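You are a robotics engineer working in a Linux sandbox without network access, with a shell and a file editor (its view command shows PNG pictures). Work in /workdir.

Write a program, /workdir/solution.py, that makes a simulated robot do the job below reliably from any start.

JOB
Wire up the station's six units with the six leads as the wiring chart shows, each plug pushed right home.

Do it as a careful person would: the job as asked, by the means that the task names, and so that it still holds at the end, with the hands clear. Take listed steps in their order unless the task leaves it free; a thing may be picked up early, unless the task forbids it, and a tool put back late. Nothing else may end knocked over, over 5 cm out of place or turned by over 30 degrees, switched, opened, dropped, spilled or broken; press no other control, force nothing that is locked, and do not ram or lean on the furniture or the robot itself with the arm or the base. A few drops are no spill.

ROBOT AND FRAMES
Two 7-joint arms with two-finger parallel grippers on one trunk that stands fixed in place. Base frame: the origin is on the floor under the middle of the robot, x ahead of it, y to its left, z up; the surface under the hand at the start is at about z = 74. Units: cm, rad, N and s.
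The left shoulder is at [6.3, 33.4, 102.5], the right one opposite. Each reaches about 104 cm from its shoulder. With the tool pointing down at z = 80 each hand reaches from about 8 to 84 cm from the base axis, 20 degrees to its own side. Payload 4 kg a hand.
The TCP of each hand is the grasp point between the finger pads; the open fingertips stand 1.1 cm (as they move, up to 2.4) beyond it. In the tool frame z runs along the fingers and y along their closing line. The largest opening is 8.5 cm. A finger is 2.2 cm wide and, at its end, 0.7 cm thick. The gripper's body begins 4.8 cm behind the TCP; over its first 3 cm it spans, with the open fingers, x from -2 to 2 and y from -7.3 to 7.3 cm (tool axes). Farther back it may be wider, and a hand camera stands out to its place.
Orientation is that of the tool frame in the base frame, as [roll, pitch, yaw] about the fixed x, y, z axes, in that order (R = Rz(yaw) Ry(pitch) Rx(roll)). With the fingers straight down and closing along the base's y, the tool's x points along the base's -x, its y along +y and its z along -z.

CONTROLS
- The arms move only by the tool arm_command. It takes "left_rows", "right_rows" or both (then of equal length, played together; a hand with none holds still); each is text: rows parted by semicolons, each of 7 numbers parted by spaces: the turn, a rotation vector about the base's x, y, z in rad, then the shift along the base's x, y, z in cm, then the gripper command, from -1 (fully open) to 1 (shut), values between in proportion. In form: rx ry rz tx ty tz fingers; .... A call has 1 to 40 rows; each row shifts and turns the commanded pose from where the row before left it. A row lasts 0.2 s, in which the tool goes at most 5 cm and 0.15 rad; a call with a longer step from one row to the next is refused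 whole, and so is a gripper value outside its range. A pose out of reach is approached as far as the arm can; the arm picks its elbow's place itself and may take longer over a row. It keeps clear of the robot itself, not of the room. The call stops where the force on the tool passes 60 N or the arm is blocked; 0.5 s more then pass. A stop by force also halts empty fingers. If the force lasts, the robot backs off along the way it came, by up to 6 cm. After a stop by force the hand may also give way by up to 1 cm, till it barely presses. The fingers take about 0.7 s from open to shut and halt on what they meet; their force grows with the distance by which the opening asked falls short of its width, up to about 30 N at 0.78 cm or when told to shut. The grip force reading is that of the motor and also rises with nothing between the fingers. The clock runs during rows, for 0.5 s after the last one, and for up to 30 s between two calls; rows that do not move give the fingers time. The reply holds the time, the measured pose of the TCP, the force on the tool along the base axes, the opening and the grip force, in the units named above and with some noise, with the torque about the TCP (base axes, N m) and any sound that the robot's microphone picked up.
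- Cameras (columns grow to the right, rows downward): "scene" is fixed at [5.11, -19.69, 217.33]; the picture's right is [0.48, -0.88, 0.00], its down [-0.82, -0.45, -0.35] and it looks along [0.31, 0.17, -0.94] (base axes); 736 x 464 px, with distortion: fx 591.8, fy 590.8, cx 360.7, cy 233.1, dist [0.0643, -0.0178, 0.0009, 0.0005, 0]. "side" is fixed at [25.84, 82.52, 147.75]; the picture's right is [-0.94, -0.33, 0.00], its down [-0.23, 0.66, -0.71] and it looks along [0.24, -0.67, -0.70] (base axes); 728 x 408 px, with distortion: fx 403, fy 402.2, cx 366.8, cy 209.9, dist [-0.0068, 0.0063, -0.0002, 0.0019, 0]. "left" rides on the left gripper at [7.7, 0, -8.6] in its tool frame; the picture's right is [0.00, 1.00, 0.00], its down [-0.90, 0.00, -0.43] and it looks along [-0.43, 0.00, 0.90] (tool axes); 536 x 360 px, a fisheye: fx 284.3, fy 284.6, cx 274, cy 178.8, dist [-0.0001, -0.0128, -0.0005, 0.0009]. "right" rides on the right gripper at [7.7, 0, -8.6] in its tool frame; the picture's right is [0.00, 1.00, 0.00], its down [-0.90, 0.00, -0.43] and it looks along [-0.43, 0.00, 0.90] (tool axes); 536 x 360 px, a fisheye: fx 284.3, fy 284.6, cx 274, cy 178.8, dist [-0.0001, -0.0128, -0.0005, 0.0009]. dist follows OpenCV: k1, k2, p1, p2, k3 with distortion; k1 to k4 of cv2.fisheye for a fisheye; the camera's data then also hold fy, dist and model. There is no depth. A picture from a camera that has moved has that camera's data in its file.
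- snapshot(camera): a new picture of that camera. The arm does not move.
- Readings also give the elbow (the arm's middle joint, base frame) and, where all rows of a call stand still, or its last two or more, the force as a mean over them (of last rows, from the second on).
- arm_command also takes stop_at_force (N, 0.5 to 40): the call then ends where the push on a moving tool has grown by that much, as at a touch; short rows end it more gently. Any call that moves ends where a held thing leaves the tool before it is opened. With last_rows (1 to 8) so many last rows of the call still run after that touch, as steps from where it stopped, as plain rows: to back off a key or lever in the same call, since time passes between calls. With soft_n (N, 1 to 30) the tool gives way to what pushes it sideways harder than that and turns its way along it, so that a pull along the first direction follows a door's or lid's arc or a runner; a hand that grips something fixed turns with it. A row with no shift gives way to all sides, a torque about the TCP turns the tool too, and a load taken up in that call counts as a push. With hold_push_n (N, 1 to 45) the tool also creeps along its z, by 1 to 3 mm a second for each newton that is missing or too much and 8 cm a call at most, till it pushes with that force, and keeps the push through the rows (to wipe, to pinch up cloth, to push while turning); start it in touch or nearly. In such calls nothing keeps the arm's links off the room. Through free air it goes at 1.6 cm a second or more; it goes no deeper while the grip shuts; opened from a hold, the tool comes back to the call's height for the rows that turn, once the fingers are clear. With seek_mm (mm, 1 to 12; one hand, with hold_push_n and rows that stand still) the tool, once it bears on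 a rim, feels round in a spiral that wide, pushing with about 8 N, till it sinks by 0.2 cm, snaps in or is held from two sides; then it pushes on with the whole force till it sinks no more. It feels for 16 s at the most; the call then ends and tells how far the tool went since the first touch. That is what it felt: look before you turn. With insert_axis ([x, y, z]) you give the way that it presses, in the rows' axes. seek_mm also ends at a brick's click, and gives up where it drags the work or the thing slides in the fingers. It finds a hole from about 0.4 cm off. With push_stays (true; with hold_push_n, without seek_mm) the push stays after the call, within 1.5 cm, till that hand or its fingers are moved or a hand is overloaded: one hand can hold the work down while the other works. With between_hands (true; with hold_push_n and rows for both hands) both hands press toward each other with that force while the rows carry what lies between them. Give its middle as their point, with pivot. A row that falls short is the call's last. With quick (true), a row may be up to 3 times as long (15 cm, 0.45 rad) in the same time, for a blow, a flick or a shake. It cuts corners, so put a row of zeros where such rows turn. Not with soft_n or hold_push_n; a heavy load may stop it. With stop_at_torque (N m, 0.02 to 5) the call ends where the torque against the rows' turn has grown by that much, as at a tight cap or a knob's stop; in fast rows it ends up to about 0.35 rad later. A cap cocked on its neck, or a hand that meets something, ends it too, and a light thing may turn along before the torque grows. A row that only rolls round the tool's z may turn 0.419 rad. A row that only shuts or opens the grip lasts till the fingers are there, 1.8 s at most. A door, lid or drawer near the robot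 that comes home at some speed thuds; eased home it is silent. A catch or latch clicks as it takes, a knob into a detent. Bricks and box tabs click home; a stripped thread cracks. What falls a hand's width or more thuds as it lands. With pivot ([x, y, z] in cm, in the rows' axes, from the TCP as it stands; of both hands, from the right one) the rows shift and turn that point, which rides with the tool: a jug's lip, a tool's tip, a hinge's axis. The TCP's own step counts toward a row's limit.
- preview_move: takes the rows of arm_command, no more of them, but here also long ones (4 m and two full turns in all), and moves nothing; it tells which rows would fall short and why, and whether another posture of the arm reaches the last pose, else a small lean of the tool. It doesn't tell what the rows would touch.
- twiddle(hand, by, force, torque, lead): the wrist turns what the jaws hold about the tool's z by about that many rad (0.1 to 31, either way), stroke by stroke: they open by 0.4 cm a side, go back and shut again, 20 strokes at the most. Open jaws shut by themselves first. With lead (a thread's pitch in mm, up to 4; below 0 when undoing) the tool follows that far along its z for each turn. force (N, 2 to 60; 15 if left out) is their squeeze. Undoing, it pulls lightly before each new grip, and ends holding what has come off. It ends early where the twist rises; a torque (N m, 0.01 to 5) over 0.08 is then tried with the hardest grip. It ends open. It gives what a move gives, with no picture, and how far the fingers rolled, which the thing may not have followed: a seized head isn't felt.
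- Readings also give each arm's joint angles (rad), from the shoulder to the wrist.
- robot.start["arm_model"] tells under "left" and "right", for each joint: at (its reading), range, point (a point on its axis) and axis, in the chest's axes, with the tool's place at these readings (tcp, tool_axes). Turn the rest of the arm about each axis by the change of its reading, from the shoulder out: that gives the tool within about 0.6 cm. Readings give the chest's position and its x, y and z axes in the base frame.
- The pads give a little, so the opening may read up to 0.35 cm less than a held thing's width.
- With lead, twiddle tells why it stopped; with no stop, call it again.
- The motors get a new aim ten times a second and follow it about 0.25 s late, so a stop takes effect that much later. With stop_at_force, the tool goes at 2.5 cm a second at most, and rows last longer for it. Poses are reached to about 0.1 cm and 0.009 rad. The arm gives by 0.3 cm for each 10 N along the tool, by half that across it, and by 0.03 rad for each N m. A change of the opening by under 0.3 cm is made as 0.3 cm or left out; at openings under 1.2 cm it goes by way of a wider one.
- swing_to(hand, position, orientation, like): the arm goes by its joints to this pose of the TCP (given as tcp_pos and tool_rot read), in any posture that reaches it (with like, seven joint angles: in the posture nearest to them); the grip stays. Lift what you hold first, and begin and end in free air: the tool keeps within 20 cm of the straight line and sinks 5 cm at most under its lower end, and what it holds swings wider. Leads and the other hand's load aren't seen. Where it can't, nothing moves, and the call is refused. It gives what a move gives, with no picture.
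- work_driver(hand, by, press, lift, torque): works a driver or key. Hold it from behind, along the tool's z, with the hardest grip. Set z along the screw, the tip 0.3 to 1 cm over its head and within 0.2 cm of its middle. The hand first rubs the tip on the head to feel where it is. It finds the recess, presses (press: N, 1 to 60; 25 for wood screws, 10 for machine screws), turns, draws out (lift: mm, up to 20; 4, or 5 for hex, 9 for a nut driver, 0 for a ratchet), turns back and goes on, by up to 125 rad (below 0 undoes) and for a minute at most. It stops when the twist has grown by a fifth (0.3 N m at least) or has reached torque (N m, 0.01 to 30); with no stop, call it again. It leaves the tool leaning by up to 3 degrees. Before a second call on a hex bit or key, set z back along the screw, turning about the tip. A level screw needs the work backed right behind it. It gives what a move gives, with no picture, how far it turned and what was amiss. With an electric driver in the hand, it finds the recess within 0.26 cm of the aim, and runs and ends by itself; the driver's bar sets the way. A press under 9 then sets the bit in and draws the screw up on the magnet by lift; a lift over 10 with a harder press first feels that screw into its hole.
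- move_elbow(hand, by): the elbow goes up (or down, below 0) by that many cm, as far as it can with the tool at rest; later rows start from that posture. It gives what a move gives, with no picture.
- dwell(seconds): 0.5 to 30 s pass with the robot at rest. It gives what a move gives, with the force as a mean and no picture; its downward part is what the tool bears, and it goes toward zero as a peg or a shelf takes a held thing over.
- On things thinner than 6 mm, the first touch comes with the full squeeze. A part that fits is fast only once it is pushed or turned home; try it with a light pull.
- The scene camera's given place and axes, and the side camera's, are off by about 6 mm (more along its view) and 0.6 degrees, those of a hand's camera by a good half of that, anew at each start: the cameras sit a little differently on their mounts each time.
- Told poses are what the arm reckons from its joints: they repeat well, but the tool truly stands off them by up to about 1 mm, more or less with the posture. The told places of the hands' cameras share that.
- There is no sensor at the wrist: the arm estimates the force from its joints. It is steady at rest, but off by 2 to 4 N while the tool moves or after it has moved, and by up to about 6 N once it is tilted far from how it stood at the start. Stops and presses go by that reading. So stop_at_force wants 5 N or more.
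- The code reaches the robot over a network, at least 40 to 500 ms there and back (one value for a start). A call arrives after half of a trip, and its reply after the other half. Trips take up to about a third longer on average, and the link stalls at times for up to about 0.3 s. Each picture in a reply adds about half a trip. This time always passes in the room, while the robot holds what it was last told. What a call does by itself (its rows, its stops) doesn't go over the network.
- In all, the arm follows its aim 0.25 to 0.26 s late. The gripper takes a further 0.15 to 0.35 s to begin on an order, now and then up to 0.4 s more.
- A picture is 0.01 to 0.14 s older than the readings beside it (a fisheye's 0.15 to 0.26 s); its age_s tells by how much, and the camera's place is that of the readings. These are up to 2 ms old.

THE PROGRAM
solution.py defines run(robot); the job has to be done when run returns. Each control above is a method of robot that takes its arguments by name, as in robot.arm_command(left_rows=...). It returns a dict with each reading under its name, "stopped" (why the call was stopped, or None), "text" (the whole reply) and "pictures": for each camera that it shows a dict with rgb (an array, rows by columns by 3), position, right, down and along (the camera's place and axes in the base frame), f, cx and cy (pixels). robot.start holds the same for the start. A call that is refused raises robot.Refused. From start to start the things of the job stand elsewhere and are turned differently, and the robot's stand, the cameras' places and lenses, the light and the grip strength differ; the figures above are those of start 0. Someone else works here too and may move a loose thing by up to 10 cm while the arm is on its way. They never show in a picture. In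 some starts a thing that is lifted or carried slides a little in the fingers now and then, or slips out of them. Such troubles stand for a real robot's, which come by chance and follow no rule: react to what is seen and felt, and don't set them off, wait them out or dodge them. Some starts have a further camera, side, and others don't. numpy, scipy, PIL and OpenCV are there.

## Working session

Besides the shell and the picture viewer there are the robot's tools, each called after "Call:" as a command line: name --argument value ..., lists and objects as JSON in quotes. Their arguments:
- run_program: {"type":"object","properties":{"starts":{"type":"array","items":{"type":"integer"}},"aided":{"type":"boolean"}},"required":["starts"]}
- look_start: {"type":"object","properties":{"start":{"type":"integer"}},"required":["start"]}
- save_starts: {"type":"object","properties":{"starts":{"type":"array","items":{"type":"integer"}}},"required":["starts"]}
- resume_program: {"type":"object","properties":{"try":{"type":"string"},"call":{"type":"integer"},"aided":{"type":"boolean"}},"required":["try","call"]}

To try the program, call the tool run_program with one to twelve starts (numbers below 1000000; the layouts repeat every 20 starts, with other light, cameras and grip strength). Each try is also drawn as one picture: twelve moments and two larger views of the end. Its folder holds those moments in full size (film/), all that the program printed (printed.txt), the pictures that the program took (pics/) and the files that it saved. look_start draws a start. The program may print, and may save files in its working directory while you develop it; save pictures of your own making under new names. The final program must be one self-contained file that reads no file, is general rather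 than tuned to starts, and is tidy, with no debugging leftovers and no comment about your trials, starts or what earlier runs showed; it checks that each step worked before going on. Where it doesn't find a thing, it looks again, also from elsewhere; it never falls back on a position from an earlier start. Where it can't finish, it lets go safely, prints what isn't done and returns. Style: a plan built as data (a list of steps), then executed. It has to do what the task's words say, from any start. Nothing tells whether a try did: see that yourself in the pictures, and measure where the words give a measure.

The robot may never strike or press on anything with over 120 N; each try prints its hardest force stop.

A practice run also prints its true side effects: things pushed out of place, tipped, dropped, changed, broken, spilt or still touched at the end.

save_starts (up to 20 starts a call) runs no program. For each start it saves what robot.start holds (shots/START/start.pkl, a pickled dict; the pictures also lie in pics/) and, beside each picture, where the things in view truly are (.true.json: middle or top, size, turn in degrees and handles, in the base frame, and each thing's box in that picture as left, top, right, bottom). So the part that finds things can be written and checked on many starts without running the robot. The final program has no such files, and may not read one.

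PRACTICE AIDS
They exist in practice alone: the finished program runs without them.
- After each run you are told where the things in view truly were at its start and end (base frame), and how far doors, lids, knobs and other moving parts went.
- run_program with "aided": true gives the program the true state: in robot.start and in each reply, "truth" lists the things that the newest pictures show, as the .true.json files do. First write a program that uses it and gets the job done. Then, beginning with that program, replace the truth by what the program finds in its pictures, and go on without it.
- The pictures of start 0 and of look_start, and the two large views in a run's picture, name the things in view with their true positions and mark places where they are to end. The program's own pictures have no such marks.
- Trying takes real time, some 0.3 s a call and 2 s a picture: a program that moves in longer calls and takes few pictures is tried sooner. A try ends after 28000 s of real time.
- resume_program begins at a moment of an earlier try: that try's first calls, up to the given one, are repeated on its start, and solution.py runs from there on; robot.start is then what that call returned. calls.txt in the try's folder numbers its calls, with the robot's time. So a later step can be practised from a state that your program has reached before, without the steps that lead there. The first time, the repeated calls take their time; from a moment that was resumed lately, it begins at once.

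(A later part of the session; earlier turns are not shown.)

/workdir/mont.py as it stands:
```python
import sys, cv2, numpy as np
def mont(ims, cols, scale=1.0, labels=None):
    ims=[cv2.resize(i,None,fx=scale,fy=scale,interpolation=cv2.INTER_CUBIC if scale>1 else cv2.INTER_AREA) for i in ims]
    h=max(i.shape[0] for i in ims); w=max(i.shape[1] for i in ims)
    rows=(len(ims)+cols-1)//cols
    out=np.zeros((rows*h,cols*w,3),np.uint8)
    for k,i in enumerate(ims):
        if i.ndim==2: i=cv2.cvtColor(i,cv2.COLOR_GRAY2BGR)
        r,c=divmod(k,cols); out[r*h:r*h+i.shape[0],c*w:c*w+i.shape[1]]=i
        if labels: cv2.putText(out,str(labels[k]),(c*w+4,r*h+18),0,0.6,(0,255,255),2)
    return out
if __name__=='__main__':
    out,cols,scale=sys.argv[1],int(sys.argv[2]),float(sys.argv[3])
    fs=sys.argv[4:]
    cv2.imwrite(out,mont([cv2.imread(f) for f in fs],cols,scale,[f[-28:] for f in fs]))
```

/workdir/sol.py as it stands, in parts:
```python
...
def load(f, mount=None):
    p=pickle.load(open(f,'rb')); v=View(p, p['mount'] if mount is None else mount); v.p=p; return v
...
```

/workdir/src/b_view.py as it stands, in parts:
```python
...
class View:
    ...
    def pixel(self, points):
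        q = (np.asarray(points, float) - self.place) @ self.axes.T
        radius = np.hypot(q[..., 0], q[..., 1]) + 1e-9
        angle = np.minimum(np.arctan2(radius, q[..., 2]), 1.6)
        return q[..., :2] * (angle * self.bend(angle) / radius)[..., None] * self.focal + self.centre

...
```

```bash
cd /workdir && cat src/e_plugs.py src/f_grasps.py src/z_dev.py
```

```text
# ---------------------------------------------------------------- finding plugs

# Hue (degrees) and strength of each lead's colour, as it differs from the table's.
HUES = {"yellow": (14, 1.2), "orange": (-5, 1.25), "red": (-21, 1.0), "green": (84, 0.48), "white": (-2, 0.44)}


class Layers:
    """For each lead, how much of each pixel it covers; and which pixels show the table top at all."""

    def __init__(self, view, station, tool, opening):
        image = cv2.GaussianBlur(view.image, (0, 0), 0.6)
        light = image.sum(-1) / TABLE_COLOUR.sum()
        red, green, blue = np.moveaxis(image - light[..., None] * TABLE_COLOUR, -1, 0)
        warm, lush = red - blue, green - (red + blue) / 2
        hue, strength = np.degrees(np.arctan2(lush, warm)), np.hypot(warm, lush) / (light + 0.05)
        lit = light > 0.3
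        cores = {"green": (hue > 50) & (hue < 130) & (strength > 0.27) & lit,
                 "yellow": (hue > 5) & (hue < 35) & (strength > 0.55) & lit,
                 "orange": (hue > -13) & (hue <= 5) & (strength > 0.55) & lit,
                 "red": (hue > -45) & (hue <= -13) & (strength > 0.55) & (light > 0.2)}
        coloured = ndimage.binary_dilation(np.any(list(cores.values()), 0), iterations=2)
        bare = (strength < 0.12) & (light > 0.35)
        ground = cv2.GaussianBlur(np.where(bare, light, 0), (0, 0), 12) + 1e-3
        ground /= cv2.GaussianBlur(bare.astype(np.float32), (0, 0), 12) + 1e-3
        cores["white"] = (warm > 0.2 * ground) & (light > 1.08 * ground) & ~coloured
        cores["black"] = (light < 0.52 * ground) & (strength > 0.08) & ~coloured
        gaps = np.array([ndimage.distance_transform_edt(~ndimage.binary_opening(core, np.ones((1, 2))))
                         for core in cores.values()])
        self.owner = np.where(gaps.min(0) <= 3.5, gaps.argmin(0), -1)
        self.index = {colour: index for index, colour in enumerate(cores)}
        self.cover = {}
        for colour, index in self.index.items():
            if colour == "black":
                cover = (0.78 - light / ground) / 0.42
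            else:
                angle, full = HUES[colour]
                cover = (warm * math.cos(math.radians(angle)) + lush * math.sin(math.radians(angle))) / (full * ground)
            self.cover[colour] = np.where(self.owner == index, np.clip(cover, 0, 1.2), 0).astype(np.float32)
        self.open = open_view(view, station, tool, opening)
        self.anything = np.max(list(self.cover.values()), 0)
        self.view, self.light, self.warm, self.ground = view, light, warm, ground


def corners(low, high):
    return np.array([(x, y, z) for x in (low[0], high[0]) for y in (low[1], high[1]) for z in (low[2], high[2])])


def edge_points(box, count=6):
    """Points along the edges of a box that is given by its eight corners."""
    return np.concatenate([np.linspace(box[i], box[i | bit], count) for i in range(8) for bit in (1, 2, 4)
                           if not i & bit])


def unit_boxes():
    """The units and what stands on them, as (low, high) corners in the station's frame."""
    boxes = []
    for unit in UNITS.values():
        boxes.append(((0, unit.y - unit.width / 2, 0), (unit.depth, unit.y + unit.width / 2, unit.height)))
        if unit.knob:
            boxes.append(((2.0, unit.y - 1.5, unit.height), (5.5, unit.y + 1.5, unit.height + unit.knob)))
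    return np.array(boxes, float)


def fingertip(opening):
    """How far the fingertips stand beyond the TCP; they swing on a linkage."""
    return math.sqrt(5.72 ** 2 - (opening / 2 - 0.53) ** 2) - 3.27


def finger_boxes(opening):
    """The fingers and their linkage, as (low, high) corners in the tool's frame."""
    half, tip = opening / 2, fingertip(opening)
    one = [((-1.1, half, tip - 1.9), (1.1, half + 0.8, tip)),
           ((-1.1, half, tip - 3.8), (1.1, half + 1.4, tip - 1.9)),
           ((-1.95, half, tip - 6.0), (1.95, half + 1.6, tip - 3.8)),
           ((-1.4, half, tip - 6.0), (1.4, half + 3.2, tip - 4.3)),
           ((-1.95, 0.6, -7.5), (1.95, half + 1.6, tip - 6.0))]
    return np.array(one + [((a[0], -b[1], a[2]), (b[0], -a[1], b[2])) for a, b in one])


def open_view(view, station, tool, opening):
    """The pixels in which the table is hidden neither by a unit nor by the hand's own fingers."""
    hidden = np.zeros(view.size[::-1], np.uint8)
    place, axes = tool
    solids = [station.to_base(corners(*box)) for box in unit_boxes()]
    solids += [place + corners(*box) @ axes.T for box in finger_boxes(opening)]
    for solid in solids:
        points = edge_points(solid)
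        points = points[(points - view.place) @ view.axes[2] > 0]
        if len(points) > 2:
            cv2.fillConvexPoly(hidden, cv2.convexHull(view.pixel(points).round().astype(np.int32)), 1)
    pixels = np.stack(np.meshgrid(*map(np.arange, view.size)), -1)
    spots = station.to_own(view.on_level(pixels, station.origin[2]))
    inside = (spots[..., 0] < 14) & (np.linalg.norm(pixels - view.centre, axis=-1) < 1.02 * view.focal[0])
    return inside & ~ndimage.binary_dilation(hidden, iterations=2) & (pixels[..., 1] < view.size[1] - 25)


class Plug(namedtuple("Plug", "colour place yaw pitch roll score")):
    """A plug's pose: the middle of its body, and where its nose points."""

    @property
    def kind(self):
        return KINDS[self.colour]

    @property
    def axes(self):
        return turn(Z, self.yaw) @ turn(Y, -self.pitch) @ turn(X, self.roll)


def plug_parts(kind):
    """The corners of a plug's body, sleeve and nose, in its own frame (x toward the nose)."""
    angles = np.arange(12) * math.tau / 12
    circle = np.stack([np.cos(angles), np.sin(angles)], 1) * 0.505
    section = circle if kind.round else np.array([(-0.5, -0.5), (-0.5, 0.5), (0.5, 0.5), (0.5, -0.5)])

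    def prism(*slices):
        return np.array([(x, y, z) for x, shape in slices for y, z in shape])

    half, body, nose = kind.length / 2, section * (kind.width, kind.height), section * kind.nose[1:]
    return (prism((-half, body), (half, body)), prism((-half, circle * 0.8), (-half - SLEEVE, circle * 0.6)),
            prism((half, nose), (half + kind.nose[0], nose)))


def outside_by(outline, pixels):
    """How far each pixel lies outside the convex hull of the outline's points (below 0: inside)."""
    hull = outline[cv2.convexHull(outline.astype(np.float32), returnPoints=False)[:, 0]]
    sides = np.roll(hull, -1, 0) - hull
    normals = np.stack([sides[:, 1], -sides[:, 0]], 1) / (np.linalg.norm(sides, axis=1, keepdims=True) + 1e-9)
    return (pixels @ normals.T - (hull * normals).sum(1)).max(1)


class Patch:
    """The pixels round a plug in one picture, to which its silhouette is fitted."""

    def __init__(self, layers, plug, margin):
        self.view, self.parts, self.white = layers.view, plug_parts(plug.kind), plug.colour == "white"
        outlines = self.outlines(plug)
        reach = margin * self.view.focal[0] / np.linalg.norm(plug.place - self.view.place) + 2
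        every = np.concatenate(outlines)
        low = np.clip(every.min(0) - reach, 0, self.view.size).astype(int)
        high = np.clip(every.max(0) + reach, 0, self.view.size).astype(int)
        pixels = np.stack(np.meshgrid(*map(np.arange, low, high)), -1).reshape(-1, 2)
        rear, middle = self.view.pixel([plug.place - plug.axes[:, 0] * (plug.kind.length / 2 + SLEEVE - 0.2), plug.place])
        pixels = pixels[(outside_by(every, pixels) < reach) & ((pixels - rear) @ (middle - rear) > 0)]
        owner = layers.owner[pixels[:, 1], pixels[:, 0]]
        foreign = (owner != layers.index[plug.colour]) & (layers.anything[pixels[:, 1], pixels[:, 0]] > 0.25)
        usable = layers.open[pixels[:, 1], pixels[:, 0]] & ~foreign
        if self.white:
            usable &= (outside_by(outlines[2], pixels) > 1.5) | (outside_by(outlines[0], pixels) < 0.5)
        self.share = usable.mean() if len(usable) else 0.0
        self.pixels = pixels[usable]
        self.seen = layers.cover[plug.colour][self.pixels[:, 1], self.pixels[:, 0]]
        inner = self.seen[self.drawn(plug) > 0.9]
        self.level = np.percentile(inner, 60) if len(inner) > 5 else 0.0
        self.seen = np.clip(self.seen / max(self.level, 0.5) * 1.5 - 0.2, 0, 1)

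    def outlines(self, plug):
        axes = plug.axes
        return [self.view.pixel(plug.place + part @ axes.T) for part in self.parts]

    def drawn(self, plug):
        body, sleeve, _ = self.outlines(plug)
        gap = np.minimum(outside_by(body, self.pixels), outside_by(sleeve, self.pixels))
        return 0.5 - 0.5 * np.tanh(gap / 1.2)

    def overlap(self, plug):
        drawn = self.drawn(plug)
        return np.minimum(drawn, self.seen).sum() / (np.maximum(drawn, self.seen).sum() + 1e-6)


def fit_plug(plug, pictures, free=(0, 1, 3), margins=(0.9, 0.5)):
    """Moves a plug until its silhouette fits the pictures. free: which of x, y, z, yaw, pitch, roll may change."""
    free, slack = list(free), np.array([3.0, 3.0, 0.5, 1.0, 0.2, 0.3])[list(free)]
    first = np.array([*plug.place, plug.yaw, plug.pitch, plug.roll])

    def posed(change):
        pose = first.copy()
        pose[free] += change
        return plug._replace(place=pose[:3], yaw=wrap(pose[3]), pitch=pose[4], roll=pose[5])

    change, patches = np.zeros(len(free)), []
    for margin in margins:
        patches = [Patch(layers, posed(change), margin) for layers in pictures]
        patches = [patch for patch in patches if patch.share > 0.4 and len(patch.pixels) > 60]
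        if not patches:
            return plug._replace(score=0.0)

        def misfit(values):
            return np.concatenate([patch.drawn(posed(values)) - patch.seen for patch in patches] + [values / slack])

        change = least_squares(misfit, change, x_scale=slack, max_nfev=15, xtol=1e-3, ftol=1e-3).x
    return posed(change)._replace(score=min(patch.overlap(posed(change)) for patch in patches))


def cord_behind(layers, plug):
    """How surely a cord leaves the plug at its rear end (0 to 1)."""
    end = plug.place - ahead(plug.yaw) * (plug.kind.length / 2 + SLEEVE)
    fan = np.array([[end - ahead(plug.yaw + angle) * distance for angle in np.linspace(-0.9, 0.9, 25)]
                    for distance in (0.5, 1.0, 1.5, 2.0, 2.5)])
    return np.clip(2.5 * layers.view.sample(layers.cover[plug.colour], fan).max(1), 0, 1).mean()


def find_plugs(layers, station, colour):
    """The plugs of one lead that lie on the table in this picture, the clearest first."""
    kind, step = KINDS[colour], 0.15
    points = grid(station.to_base([0, 0, kind.height / 2]), station.axes[:, 0], station.axes[:, 1],
                  np.arange(-36, 14, step), np.arange(-70, 70, step))
    near = np.linalg.norm(points - layers.view.place, axis=-1) < 55
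    cover = layers.view.sample(layers.cover[colour] * layers.open, points) * near
    smooth = cv2.GaussianBlur(np.minimum(cover, 0.8), (0, 0), 0.55 / step)
    peaks = np.argwhere((smooth == ndimage.maximum_filter(smooth, round(3 / step))) & (smooth > 0.3))
    found = []
    for i, j in sorted(peaks, key=lambda peak: -smooth[tuple(peak)])[:12]:
        window = np.s_[max(i - 16, 0):i + 17, max(j - 16, 0):j + 17]
        weights = np.maximum(smooth[window] - 0.7 * smooth[i, j], 0).ravel()
        spots = points[window].reshape(-1, 3)
        axis = np.linalg.eigh(np.cov(spots[:, :2].T, aweights=weights))[1][:, 1]
        middle, yaw = np.average(spots, 0, weights), math.atan2(axis[1], axis[0])
        trials = [fit_plug(Plug(colour, middle + 0.2 * ahead(way), way, 0.0, 0.0, 0.0), [layers])
                  for way in (yaw, wrap(yaw + math.pi))]
        best = max(trials, key=lambda plug: plug.score + 0.3 * cord_behind(layers, plug))
        if best.score > 0.6 and all(np.linalg.norm(best.place - other.place) > 1.5 for other in found):
            found.append(best)
    return sorted(found, key=lambda plug: -plug.score)


# ---------------------------------------------------------------- planning grasps

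def hand_boxes(opening):
    """Fingers, knuckles, body and camera, as (low, high) corners in the tool's frame."""
    knuckles = max(6.0, opening / 2 + 3.1)
    return np.concatenate([finger_boxes(opening),
                           [((-1.95, -knuckles, -8.5), (1.95, knuckles, fingertip(opening) - 6.0)),
                            ((-3.8, -4.3, -14.0), (3.8, 4.3, -7.1)), ((4.0, -2.5, -12.0), (10.0, 2.5, -7.0))]])


@functools.lru_cache(maxsize=None)
def hand_points(opening):
    """Points on the hand's surface, in the tool's frame."""
    points = []
    for low, high in hand_boxes(opening):
        steps = [np.linspace(a, b, math.ceil((b - a) / 1.1) + 1) for a, b in zip(low, high)]
        box = np.stack(np.meshgrid(*steps), -1).reshape(-1, 3)
        points.append(box[((box == low) | (box == high)).any(1)])
    return np.concatenate(points)


def gap_to_boxes(points, boxes):
    """The least distance from the points to the boxes."""
    points = points[points[:, 2] < boxes[:, 1, 2].max() + 1.0, None]
    beyond = np.maximum(boxes[:, 0] - points, points - boxes[:, 1])
    return np.linalg.norm(np.maximum(beyond, 0), axis=-1).min(initial=99.0)


def raised(pose, height):
    return pose[0] + height * Z, pose[1]


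class Grasp(namedtuple("Grasp", "hand pose opening plug cost")):
    """A hand's pose at a plug, with the plug as it lies once the fingers have shut on it."""

    def carrying(self, place, axes):
        """The hand's pose that brings the plug to this place and these axes."""
        rotation = axes @ self.plug.axes.T
        return place + rotation @ (self.pose[0] - self.plug.place), rotation @ self.pose[1]

    def held_at(self, pose):
        """Where the plug is when the hand has this pose."""
        rotation = pose[1] @ self.pose[1].T
        yaw, pitch, roll = Rotation.from_matrix(rotation @ self.plug.axes).as_euler("ZYX")
        return self.plug._replace(place=pose[0] + rotation @ (self.plug.place - self.pose[0]),
                                  yaw=yaw, pitch=-pitch, roll=roll)


def body_grasps(plug, table_z):
    """All ways to take a plug by its body from above, the best first."""
    kind, grasps = plug.kind, []
    for tilt, lean, height, back, slack in itertools.product(
            (0.1, 0.0, 0.2, 0.3), (0.0, 0.1, -0.1, 0.2, -0.2, 0.3, -0.3), (0.1, 0.45), (0.5, 0.9, 0.2), (1.4, 0.8)):
        rise = 0.0 if kind.round else kind.width / 2 * math.sin(abs(lean))
        held = plug._replace(place=plug.place + rise * Z, roll=lean)
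        axes, opening = tool_axes(plug.yaw, tilt + plug.pitch, lean), kind.width + slack
        middle = plug.place - back * plug.axes[:, 0]
        tips = np.concatenate([corners(*finger_boxes(width)[part]) for width in (opening, kind.width)
                               for part in (0, 5)])
        above = max((table_z + height - middle[2] - (tips @ axes[2]).min()) / -axes[2, 2],
                    fingertip(kind.width) - kind.height / 2)
        bite = fingertip(kind.width) - above - rise
        if bite > (0.12 if kind.round else 0.5 - kind.height / 2):
            cost = (2 * abs(tilt - 0.1) + 3 * abs(lean) + abs(back - 0.5) + 0.5 * (1.4 - slack)
                    + (4.0 if kind.round else 2.0) * max(0.35 - bite, 0.0))
            grasps.append(Grasp(None, (middle - above * axes[:, 2], axes), opening, held, cost))
    return sorted(grasps, key=lambda grasp: grasp.cost)


def cords_in_the_way(pose, opening, width, colour, pictures):
    """How surely something lies where the fingers come down and shut (0 to 1).

    A point counts as taken if every picture that shows it has a lead there.
    """
    place, axes = pose
    along, up = np.linspace(-1.2, 1.2, 7), np.arange(0.0, 4.6, 0.2)
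    across = np.arange(width / 2 + 0.15, opening / 2 + 0.85, 0.12)
    across = np.concatenate([across, -across])
    tips = grid(place + fingertip(opening) * axes[:, 2], axes[:, 0], axes[:, 1], along, across).reshape(-1, 3)
    points = tips[:, None] + (up[:, None] + 0.15) * Z
    beside = np.tile(abs(across) < width / 2 + 0.45, len(along))[:, None]
    taken, shown = np.ones(points.shape[:2]), np.zeros(points.shape[:2], bool)
    for layers in pictures:
        others = np.where(layers.owner == layers.index[colour], np.float32(0), layers.anything)
        cover = np.where(beside, layers.view.sample(others, points), layers.view.sample(layers.anything, points))
        visible = layers.view.sample(layers.open.astype(np.float32), points) > 0.5
        taken, shown = np.minimum(taken, np.where(visible, cover, 1.0)), shown | visible
    return (taken * shown).max()
# ---- DEV helpers
import pickle, time
_N = [0]; TAG = ['']; _LOG = open('trace.txt', 'w') if __name__ != 'sol' else None
def trace(arms, parts, options):
    r = arms.reply
    extra = [l[:150] for l in r['text'].split('\n') if not any(l.startswith(k) for k in ('left_', 'right_', 'chest', 't:', 'left joints', 'right joints'))]
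    for h, p in parts.items():
        _LOG.write('t=%.1f %s n=%d d=%s o=%.2f %s -> %s %s F %s T %s w %.2f gf %.1f J %s %s\n' % (r['t'], h, len(p), np.sum(p, 0).round(2).tolist(), arms.opening[h], options or '', r[h+'_tcp_pos'], r[h+'_tool_rot'], r[h+'_ft_force'], r[h+'_ft_torque'], r[h+'_grip_width'], r[h+'_grasp_force'], np.round(r[h+'_joint angles'], 1).tolist(), extra))
    _LOG.flush()
TRUTH = [None]
def keep(arms, h, r):
    p = dict(r['pictures'][h]); p['tcp'], p['tool'] = arms.pose(h); p['width'] = arms.width(h); p['truth'] = r.get('truth'); p['mount'] = arms.mount[h].copy(); p['hand'] = h; p['t'] = arms.reply['t']
    p['poses'] = {k: arms.pose(k) for k in HANDS}
    TRUTH[0] = r.get('truth')
    name = 'p%03d_%s_%s.pkl' % (_N[0], h, TAG[0]); _N[0] += 1
    _LOG.write('   picture %s\n' % name)
    pickle.dump(p, open(name, 'wb'))
```

```bash
cd /workdir && cat e5.py build.py sol.py tr.py pv.py
```

```text
SIDE = {"left": 1, "right": -1}
CARRY = 8.0
def log(*a): print(*a, file=_LOG, flush=True)
def truth_of(plug):
    ts = [t for t in TRUTH[0] or [] if t['name'] == plug.colour+' plug']
    if not ts: return 'no truth'
    t = min(ts, key=lambda t: np.linalg.norm(plug.place-t['centre']))
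    return 'err own %s yaw %.2f pitch est %.2f true tilt %s ft %s size %s' % (((plug.place-t['centre']) @ turn(Z, plug.yaw)).round(2), wrap(plug.yaw-math.radians(t['yaw']+90)), plug.pitch, t.get('tilt'), t.get('foot_top_z'), t['size'])
class Wiring:
    def __init__(self, robot):
        self.robot, self.arms = robot, Arms(robot)
        self.seated = {}
    def camera_at(self, place, yaw, tilt):
        axes = tool_axes(yaw, tilt)
        return place - axes @ CAMERA, axes
    def looking(self, y, dist, yaw, tilt):
        st = self.station
        R = tool_axes(st.yaw+yaw, tilt)
        return self.camera_at(st.to_base([0, y, 4]) - dist*R @ [-0.31, 0, 0.95], st.yaw+yaw, tilt)
    def layers(self, hand, tag):
        TAG[0] = tag
        return Layers(self.arms.look(hand), self.station, self.arms.pose(hand), self.arms.width(hand))
    def survey_pose(self, hand):
        return self.camera_at(self.station.to_base([-22, 24*SIDE[hand], 36]), self.station.yaw, -0.05)
    def park_pose(self, hand):
        return np.array([42.0, 55.0*SIDE[hand]-5, 103.0]), tool_axes(0, 0)
    def both(self, poses):
        self.arms.send({h: self.arms.rows(h, poses[h]) for h in HANDS})
    def survey(self):
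        self.arms.opening = {h: 8.5 for h in HANDS}
        self.both({h: [self.survey_pose(h)] for h in HANDS})
        return {h: self.layers(h, 'survey') for h in HANDS}
    def obstacles(self):
        boxes = list(unit_boxes())
        for name in self.seated:
            y = self.station.to_own(self.station.sockets[name])[1]
            boxes.append(((-5.0, y-.9, 0), (0, y+.9, 4.8)))
        return np.array(boxes)
    def gap(self, pose, opening, boxes):
        return gap_to_boxes(self.station.to_own(pose[0] + hand_points(round(opening, 1)) @ pose[1].T), boxes)
    def seat(self, grasp, socket, out=0.0, up=0.0):
        st = self.station
        return grasp.carrying(st.sockets[socket] - (grasp.plug.kind.length/2 + out)*st.axes[:, 0] + up*Z, st.axes)
    def choose(self, plug, socket, pictures, hands=HANDS):
        a, boxes, units = self.arms, self.obstacles(), unit_boxes() + [.2, 0, 0]
        why = {}
        for g in body_grasps(plug, self.station.origin[2]):
            seat = self.seat(g, socket)
            spare = {h: min(a.reach_to_spare(h, p) for p in (g.pose, raised(g.pose, 7), seat, self.seat(g, socket, 6, 4))) for h in hands}
            h = max(hands, key=spare.get)
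            r = 'reach' if spare[h] < 0 else 'row' if self.gap(g.pose, g.opening, boxes) < .3 else 'seat' if self.gap(seat, plug.kind.width, units) < .3 else \
                'cord' if pictures and cords_in_the_way(g.pose, g.opening, plug.kind.width, plug.colour, pictures) > .45 else None
            if r is None: return g._replace(hand=h)
            why[r] = why.get(r, 0)+1
        log('  no grasp', why)
    def inspect(self, hand, plug):
        a = self.arms
        other = HANDS[hand == 'left']
        a.opening[hand] = plug.kind.width+1.4
        self.both({hand: [self.camera_at(plug.place+23*Z, plug.yaw, 0)], other: [self.park_pose(other)]})
        pics = [self.layers(hand, 'over')]
        p = fit_plug(plug, pics, margins=(1.2, .5)); log('  over', round(p.score, 2), truth_of(p))
        if p.score < .6: return None, None
        a.move(hand, self.camera_at(p.place+20*Z-12*ahead(p.yaw), p.yaw, .1))
        pics.append(self.layers(hand, 'hover'))
        q = fit_plug(p, pics, margins=(.5,)); log('  flat', round(q.score, 2), truth_of(q))
        f = fit_plug(q, pics, (0, 1, 2, 3, 4), margins=(.5,)); log('  free', round(f.score, 2), truth_of(f))
        return (f if f.score > q.score + .05 else q), pics
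    def put_in(self, g, socket):
        a, h, kind = self.arms, g.hand, g.plug.kind
        a.opening[h] = g.opening
        a.move(h, raised(g.pose, 8), raised(g.pose, 1.5))
        a.move(h, g.pose, step=.4, stop_at_force=8)
        a.grip(h, 0); TAG[0] = 'shut'; a.look(h)
        if abs(a.width(h)-kind.width) > .15:
            log('  BAD WIDTH'); a.grip(h, g.opening); a.move(h, raised(g.pose, 12)); return False
        stop = a.move(h, raised(g.pose, CARRY), self.seat(g, socket, 7, 4), self.seat(g, socket, 6, 0), step=2.0, spin=.12)
        L = self.layers(h, 'held'); e = g.held_at(a.pose(h)); log('  held', truth_of(e))
        pickle.dump((tuple(e), ), open('held%03d.pk' % (_N[0]-1), 'wb'))
        if stop or a.width(h) < kind.width-.2:
            log('  LOST'); a.grip(h, g.opening); a.move(h, raised(a.aim[h], 12)); return False
        a.move(h, self.seat(g, socket, kind.nose[0]+.35), step=1.5)
        x = self.station.axes[:, 0]
        mode = len(self.seated) % 3
        def depth(): e = g.held_at(a.pose(h)); return (e.place + e.axes[:, 0]*kind.length/2 - self.station.sockets[socket]).round(2), round(e.pitch, 3)
        if mode == 0:
            for out in np.arange(kind.nose[0], -.7, -.15):
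                stop = a.move(h, self.seat(g, socket, out)); log('     plain', round(out, 2), depth(), a.force(h))
                if stop or a.force(h)[0] < -32: break
        else:
            e = g.held_at(a.aim[h])
            extra = {'pivot': (e.place + x*(kind.length/2+kind.nose[0]) - a.aim[h][0]).round(2).tolist()} if mode == 1 else {}
            try: a.rest(h, 2, hold_push_n=25, seek_mm=5, insert_axis=x.round(4).tolist(), **extra)
            except self.robot.Refused as err:
                log('refused', err); a.rest(h, 2, hold_push_n=25, seek_mm=5, insert_axis=x.round(4).tolist())
        log('  in', mode, depth())
        a.aim[h] = a.pose(h)
        a.grip(h, kind.width+1.0)
        a.move(h, (a.aim[h][0]-.5*x+2*Z, a.aim[h][1]), raised(a.aim[h], 11), self.camera_at(self.station.sockets[socket]-5*x+21*Z, self.station.yaw, 0))
        L = self.layers(h, 'seated')
        e = Plug(g.plug.colour, self.station.sockets[socket]-x*kind.length/2, self.station.yaw, 0, 0, 0)
        f = fit_plug(e, [L]); log('  seated', round(f.score, 2), (f.place-e.place).round(2), truth_of(e))
        self.seated[socket] = g.plug.colour
        return True
    def start(self):
        a, robot = self.arms, self.robot
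        self.station, q = find_station([View(robot.start['pictures'][h]) for h in HANDS])
        for h in HANDS: a.swing(h, [45, 33*SIDE[h], 104])
        views = {h: [] for h in HANDS}
        for (y, dist, yaw, tilt) in [(22,27,0,.2), (34,21,0,.4), (26,24,-.6,.4), (12,24,.6,.4), (4,21,0,.4)]:
            self.both({'left': [self.looking(y, dist, yaw, tilt)], 'right': [self.looking(y-43, dist, yaw, tilt)]})
            TAG[0] = 'cal'
            for h in HANDS: views[h].append(a.look(h))
        self.station, a.mount, seen = calibrate(self.station, views); log(self.station.origin, self.station.yaw, len(seen), a.mount)
        pickle.dump((self.station.origin, self.station.yaw, self.station.sockets), open('station.pk', 'wb'))
def run(robot):
    w = Wiring(robot); w.start(); st = w.station
    chart = {c: (a, b) for c, a, b in CHART}
    for colour in ['yellow', 'green', 'white', 'orange', 'red', 'black']:
        fails = 0
        while fails < 2:
            free = sorted([s for s in chart[colour] if s not in w.seated], key=lambda s: -st.sockets[s][1])
            if not free: break
            pics = w.survey()
            plugs = []
            for p in sorted([p for h in HANDS for p in find_plugs(pics[h], st, colour)], key=lambda p: min(np.linalg.norm(p.place-pics[h].view.place) for h in HANDS)/100-p.score):
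                own = st.to_own(p.place)
                if all(np.linalg.norm(p.place-q.place) > 2 for q in plugs) and not any(own[0] > -6 and abs(p.place[1]-st.sockets[s][1]) < 2.5 for s in w.seated): plugs.append(p)
            plugs = sorted(plugs[:len(free)], key=lambda p: -p.place[1])
            log('##', colour, [(st.to_own(p.place).round(1).tolist(), round(p.yaw, 2), round(p.score, 2)) for p in plugs])
            pairs = list(zip(plugs, free))
            if len(pairs) == 2 and sum(p.place[1]-st.sockets[s][1] for p, s in pairs) > 0: pairs.reverse()
            for p, s in pairs:
                g = w.choose(p, s, None)
                if not g: continue
                p, close = w.inspect(g.hand, p)
                g = p and w.choose(p, s, close, [g.hand])
                if not g: w.arms.send({h: w.arms.rows(h, [w.survey_pose(h)]) for h in HANDS}); continue
                log('  grasp', g.hand, s, 'cost %.2f' % g.cost, 'lean', g.plug.roll, 'open', g.opening)
                ok = w.put_in(g, s); print(colour[0]+('+' if ok else '-'), end=' ')
                fails += not ok
                break
            else:
                print(colour[0]+'X', end=' '); break
    w.survey()
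import sys,glob,re
files=sorted(glob.glob('/workdir/src/*.py'))
final='final' in sys.argv
out=''
for f in files:
    if final and 'z_dev' in f: continue
    t=open(f).read().rstrip()+'\n\n\n'
    if final: t=''.join(l for l in t.splitlines(True) if not l.rstrip().endswith('# DEV'))
    out+=t
for f in sys.argv[1:]:
    if f!='final': out+=open(f).read()
open('/workdir/solution.py','w').write(out.rstrip()+'\n')
compile(out,'solution.py','exec'); print(len(out.splitlines()),'lines')
import glob
__name__='sol'
for _f in sorted(glob.glob('/workdir/src/*.py')): exec(compile(open(_f).read(),_f,'exec'))
def load(f, mount=None):
    p=pickle.load(open(f,'rb')); v=View(p, p['mount'] if mount is None else mount); v.p=p; return v
np.set_printoptions(precision=3,suppress=True,linewidth=200)
from mont import mont
import sys,re
for f in sys.argv[1:]:
    print('=====',f)
    for l in open(f+'/trace.txt'):
        l=l.rstrip()
        if l.startswith('t='):
            ex=l[l.rindex("] [")+2:] if l.endswith("[]") else l[l.index(' J ')+3:].split('] ',1)[1]
            if ex!='[]': print('    ',l[:18],re.search(r'w [-\d.]+ gf [\d.]+',l)[0],re.sub(r"; the commanded pose is now the meas[^']*|stopped in row \d+ \(\w+ hand\)","",ex)[:200])
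        elif 'picture' in l: print(l.split()[1][:4],end=' ')
        else: print(l[:170])
import sys,pickle,cv2,glob
from mont import mont
out,cols,scale=sys.argv[1],int(sys.argv[2]),float(sys.argv[3])
fs=sys.argv[4:]
cv2.imwrite(out,mont([pickle.load(open(f,'rb'))['rgb'][::-1,::-1,::-1].copy() for f in fs],cols,scale,[f.split('/')[-1] for f in fs]))
```

```bash
cd /workdir && ls runs runs/006_start4 | head -130 | tr '\n' ' '; python3 pv.py v/a.png 2 1.5 $(ls runs/006_start4/*survey.pkl | head -2) $(ls runs/006_start4/*survey.pkl | tail -2)
```

```text
runs: 002_start0 003_start0 004_start0 004_start11 004_start13 004_start6 005_start11 005_start7 006_start14 006_start2 006_start4 006_start9  runs/006_start4: calls.txt film film.png held015.pk held027.pk held034.pk held047.pk held054.pk held061.pk held074.pk held085.pk p000_left_cal.pkl p001_right_cal.pkl p002_left_cal.pkl p003_right_cal.pkl p004_left_cal.pkl p005_right_cal.pkl p006_left_cal.pkl p007_right_cal.pkl p008_left_cal.pkl p009_right_cal.pkl p010_left_survey.pkl p011_right_survey.pkl p012_left_over.pkl p013_left_hover.pkl p014_left_shut.pkl p015_left_held.pkl p016_left_seated.pkl p017_left_survey.pkl p018_right_survey.pkl p019_left_over.pkl p020_left_hover.pkl p021_left_shut.pkl p022_left_survey.pkl p023_right_survey.pkl p024_left_over.pkl p025_left_hover.pkl p026_left_shut.pkl p027_left_held.pkl p028_left_seated.pkl p029_left_survey.pkl p030_right_survey.pkl p031_right_over.pkl p032_right_hover.pkl p033_right_shut.pkl p034_right_held.pkl p035_right_seated.pkl p036_left_survey.pkl p037_right_survey.pkl p038_right_over.pkl p039_right_hover.pkl p040_left_survey.pkl p041_right_survey.pkl p042_right_over.pkl p043_right_hover.pkl p044_right_over.pkl p045_right_hover.pkl p046_right_shut.pkl p047_right_held.pkl p048_right_seated.pkl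 p049_left_survey.pkl p050_right_survey.pkl p051_right_over.pkl p052_right_hover.pkl p053_right_shut.pkl p054_right_held.pkl p055_right_seated.pkl p056_left_survey.pkl p057_right_survey.pkl p058_right_over.pkl p059_right_hover.pkl p060_right_shut.pkl p061_right_held.pkl p062_right_seated.pkl p063_left_survey.pkl p064_right_survey.pkl p065_right_over.pkl p066_right_hover.pkl p067_left_survey.pkl p068_right_survey.pkl p069_right_over.pkl p070_right_hover.pkl p071_right_over.pkl p072_right_hover.pkl p073_right_shut.pkl p074_right_held.pkl p075_right_seated.pkl p076_left_survey.pkl p077_right_survey.pkl p078_right_over.pkl p079_right_hover.pkl p080_left_survey.pkl p081_right_survey.pkl p082_right_over.pkl p083_right_hover.pkl p084_right_shut.pkl p085_right_held.pkl p086_right_seated.pkl p087_left_survey.pkl p088_right_survey.pkl p089_right_over.pkl p090_right_hover.pkl p091_left_survey.pkl p092_right_survey.pkl pics printed.txt solution.py station.pk trace.txt 
```

View /workdir/v/a.png

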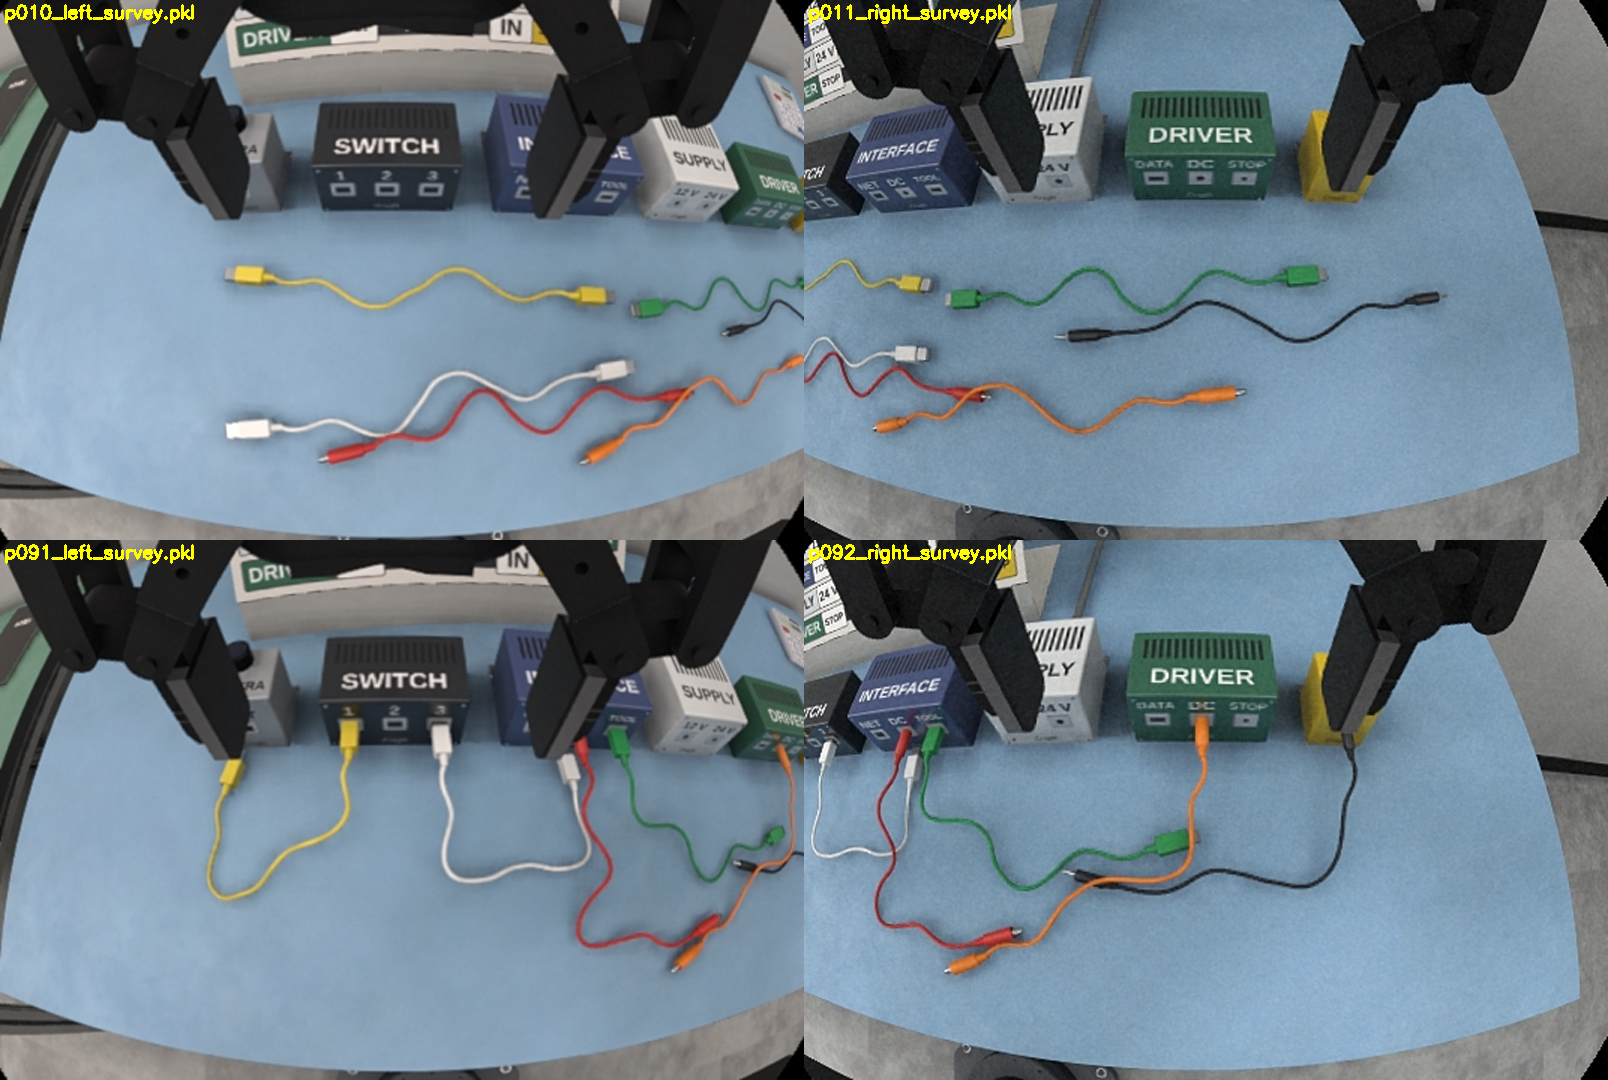

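View /workdir/start0/pics/000_scene.png

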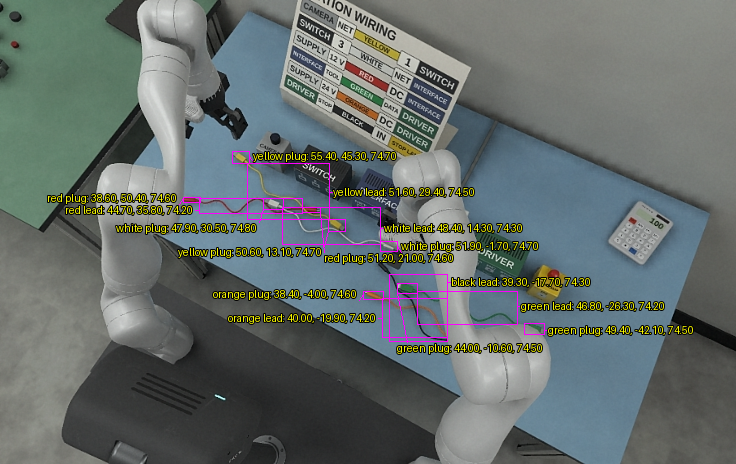

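```bash
cd /workdir && cat > t11.py <<'E'
exec(open('sol.py').read())
import sys
ims=[];lab=[]
for d in ['runs/006_start2','runs/006_start4','runs/006_start9','runs/006_start14']:
    for f in sorted(glob.glob(d+'/*over.pkl'))[:7]:
        v=load(f)
        ts=[t for t in v.p['truth'] if t['name'].endswith('plug') and t['name'].split()[0] in ('yellow','green','white')]
        if not ts: continue
        t=min(ts,key=lambda t:np.linalg.norm(np.array(t['centre'])[:2]-v.place[:2]))
        if np.linalg.norm(np.array(t['centre'])[:2]-v.place[:2])>2: continue
        c=v.pixel(t['centre']).astype(int)
        im=v.p['rgb'][c[1]-40:c[1]+45,c[0]-30:c[0]+30][::-1,::-1,::-1]
        ims.append(cv2.resize(im,None,fx=3.5,fy=3.5,interpolation=cv2.INTER_CUBIC)); lab.append(d[-2:]+f.split('/')[-1][:4]+' %s'%t.get('tilt'))
cv2.imwrite('v/a.png',mont(ims[:24],8,1,lab[:24]))
print(t)
E
python3 t11.py; python3 pv.py v/b.png 3 1 $(ls runs/006_start4/*held.pkl | head -6)
```

```text
Traceback (most recent call last):
  File "/workdir/t11.py", line 13, in <module>
    ims.append(cv2.resize(im,None,fx=3.5,fy=3.5,interpolation=cv2.INTER_CUBIC)); lab.append(d[-2:]+f.split('/')[-1][:4]+' %s'%t.get('tilt'))
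               ~~~~~~~~~~^^^^^^^^^^^^^^^^^^^^^^^^^^^^^^^^^^^^^^^^^^^^^^^^^^^^^
cv2.error: OpenCV(4.12.0) /io/opencv/modules/imgproc/src/resize.cpp:4208: error: (-215:Assertion failed) !ssize.empty() in function 'resize'
```

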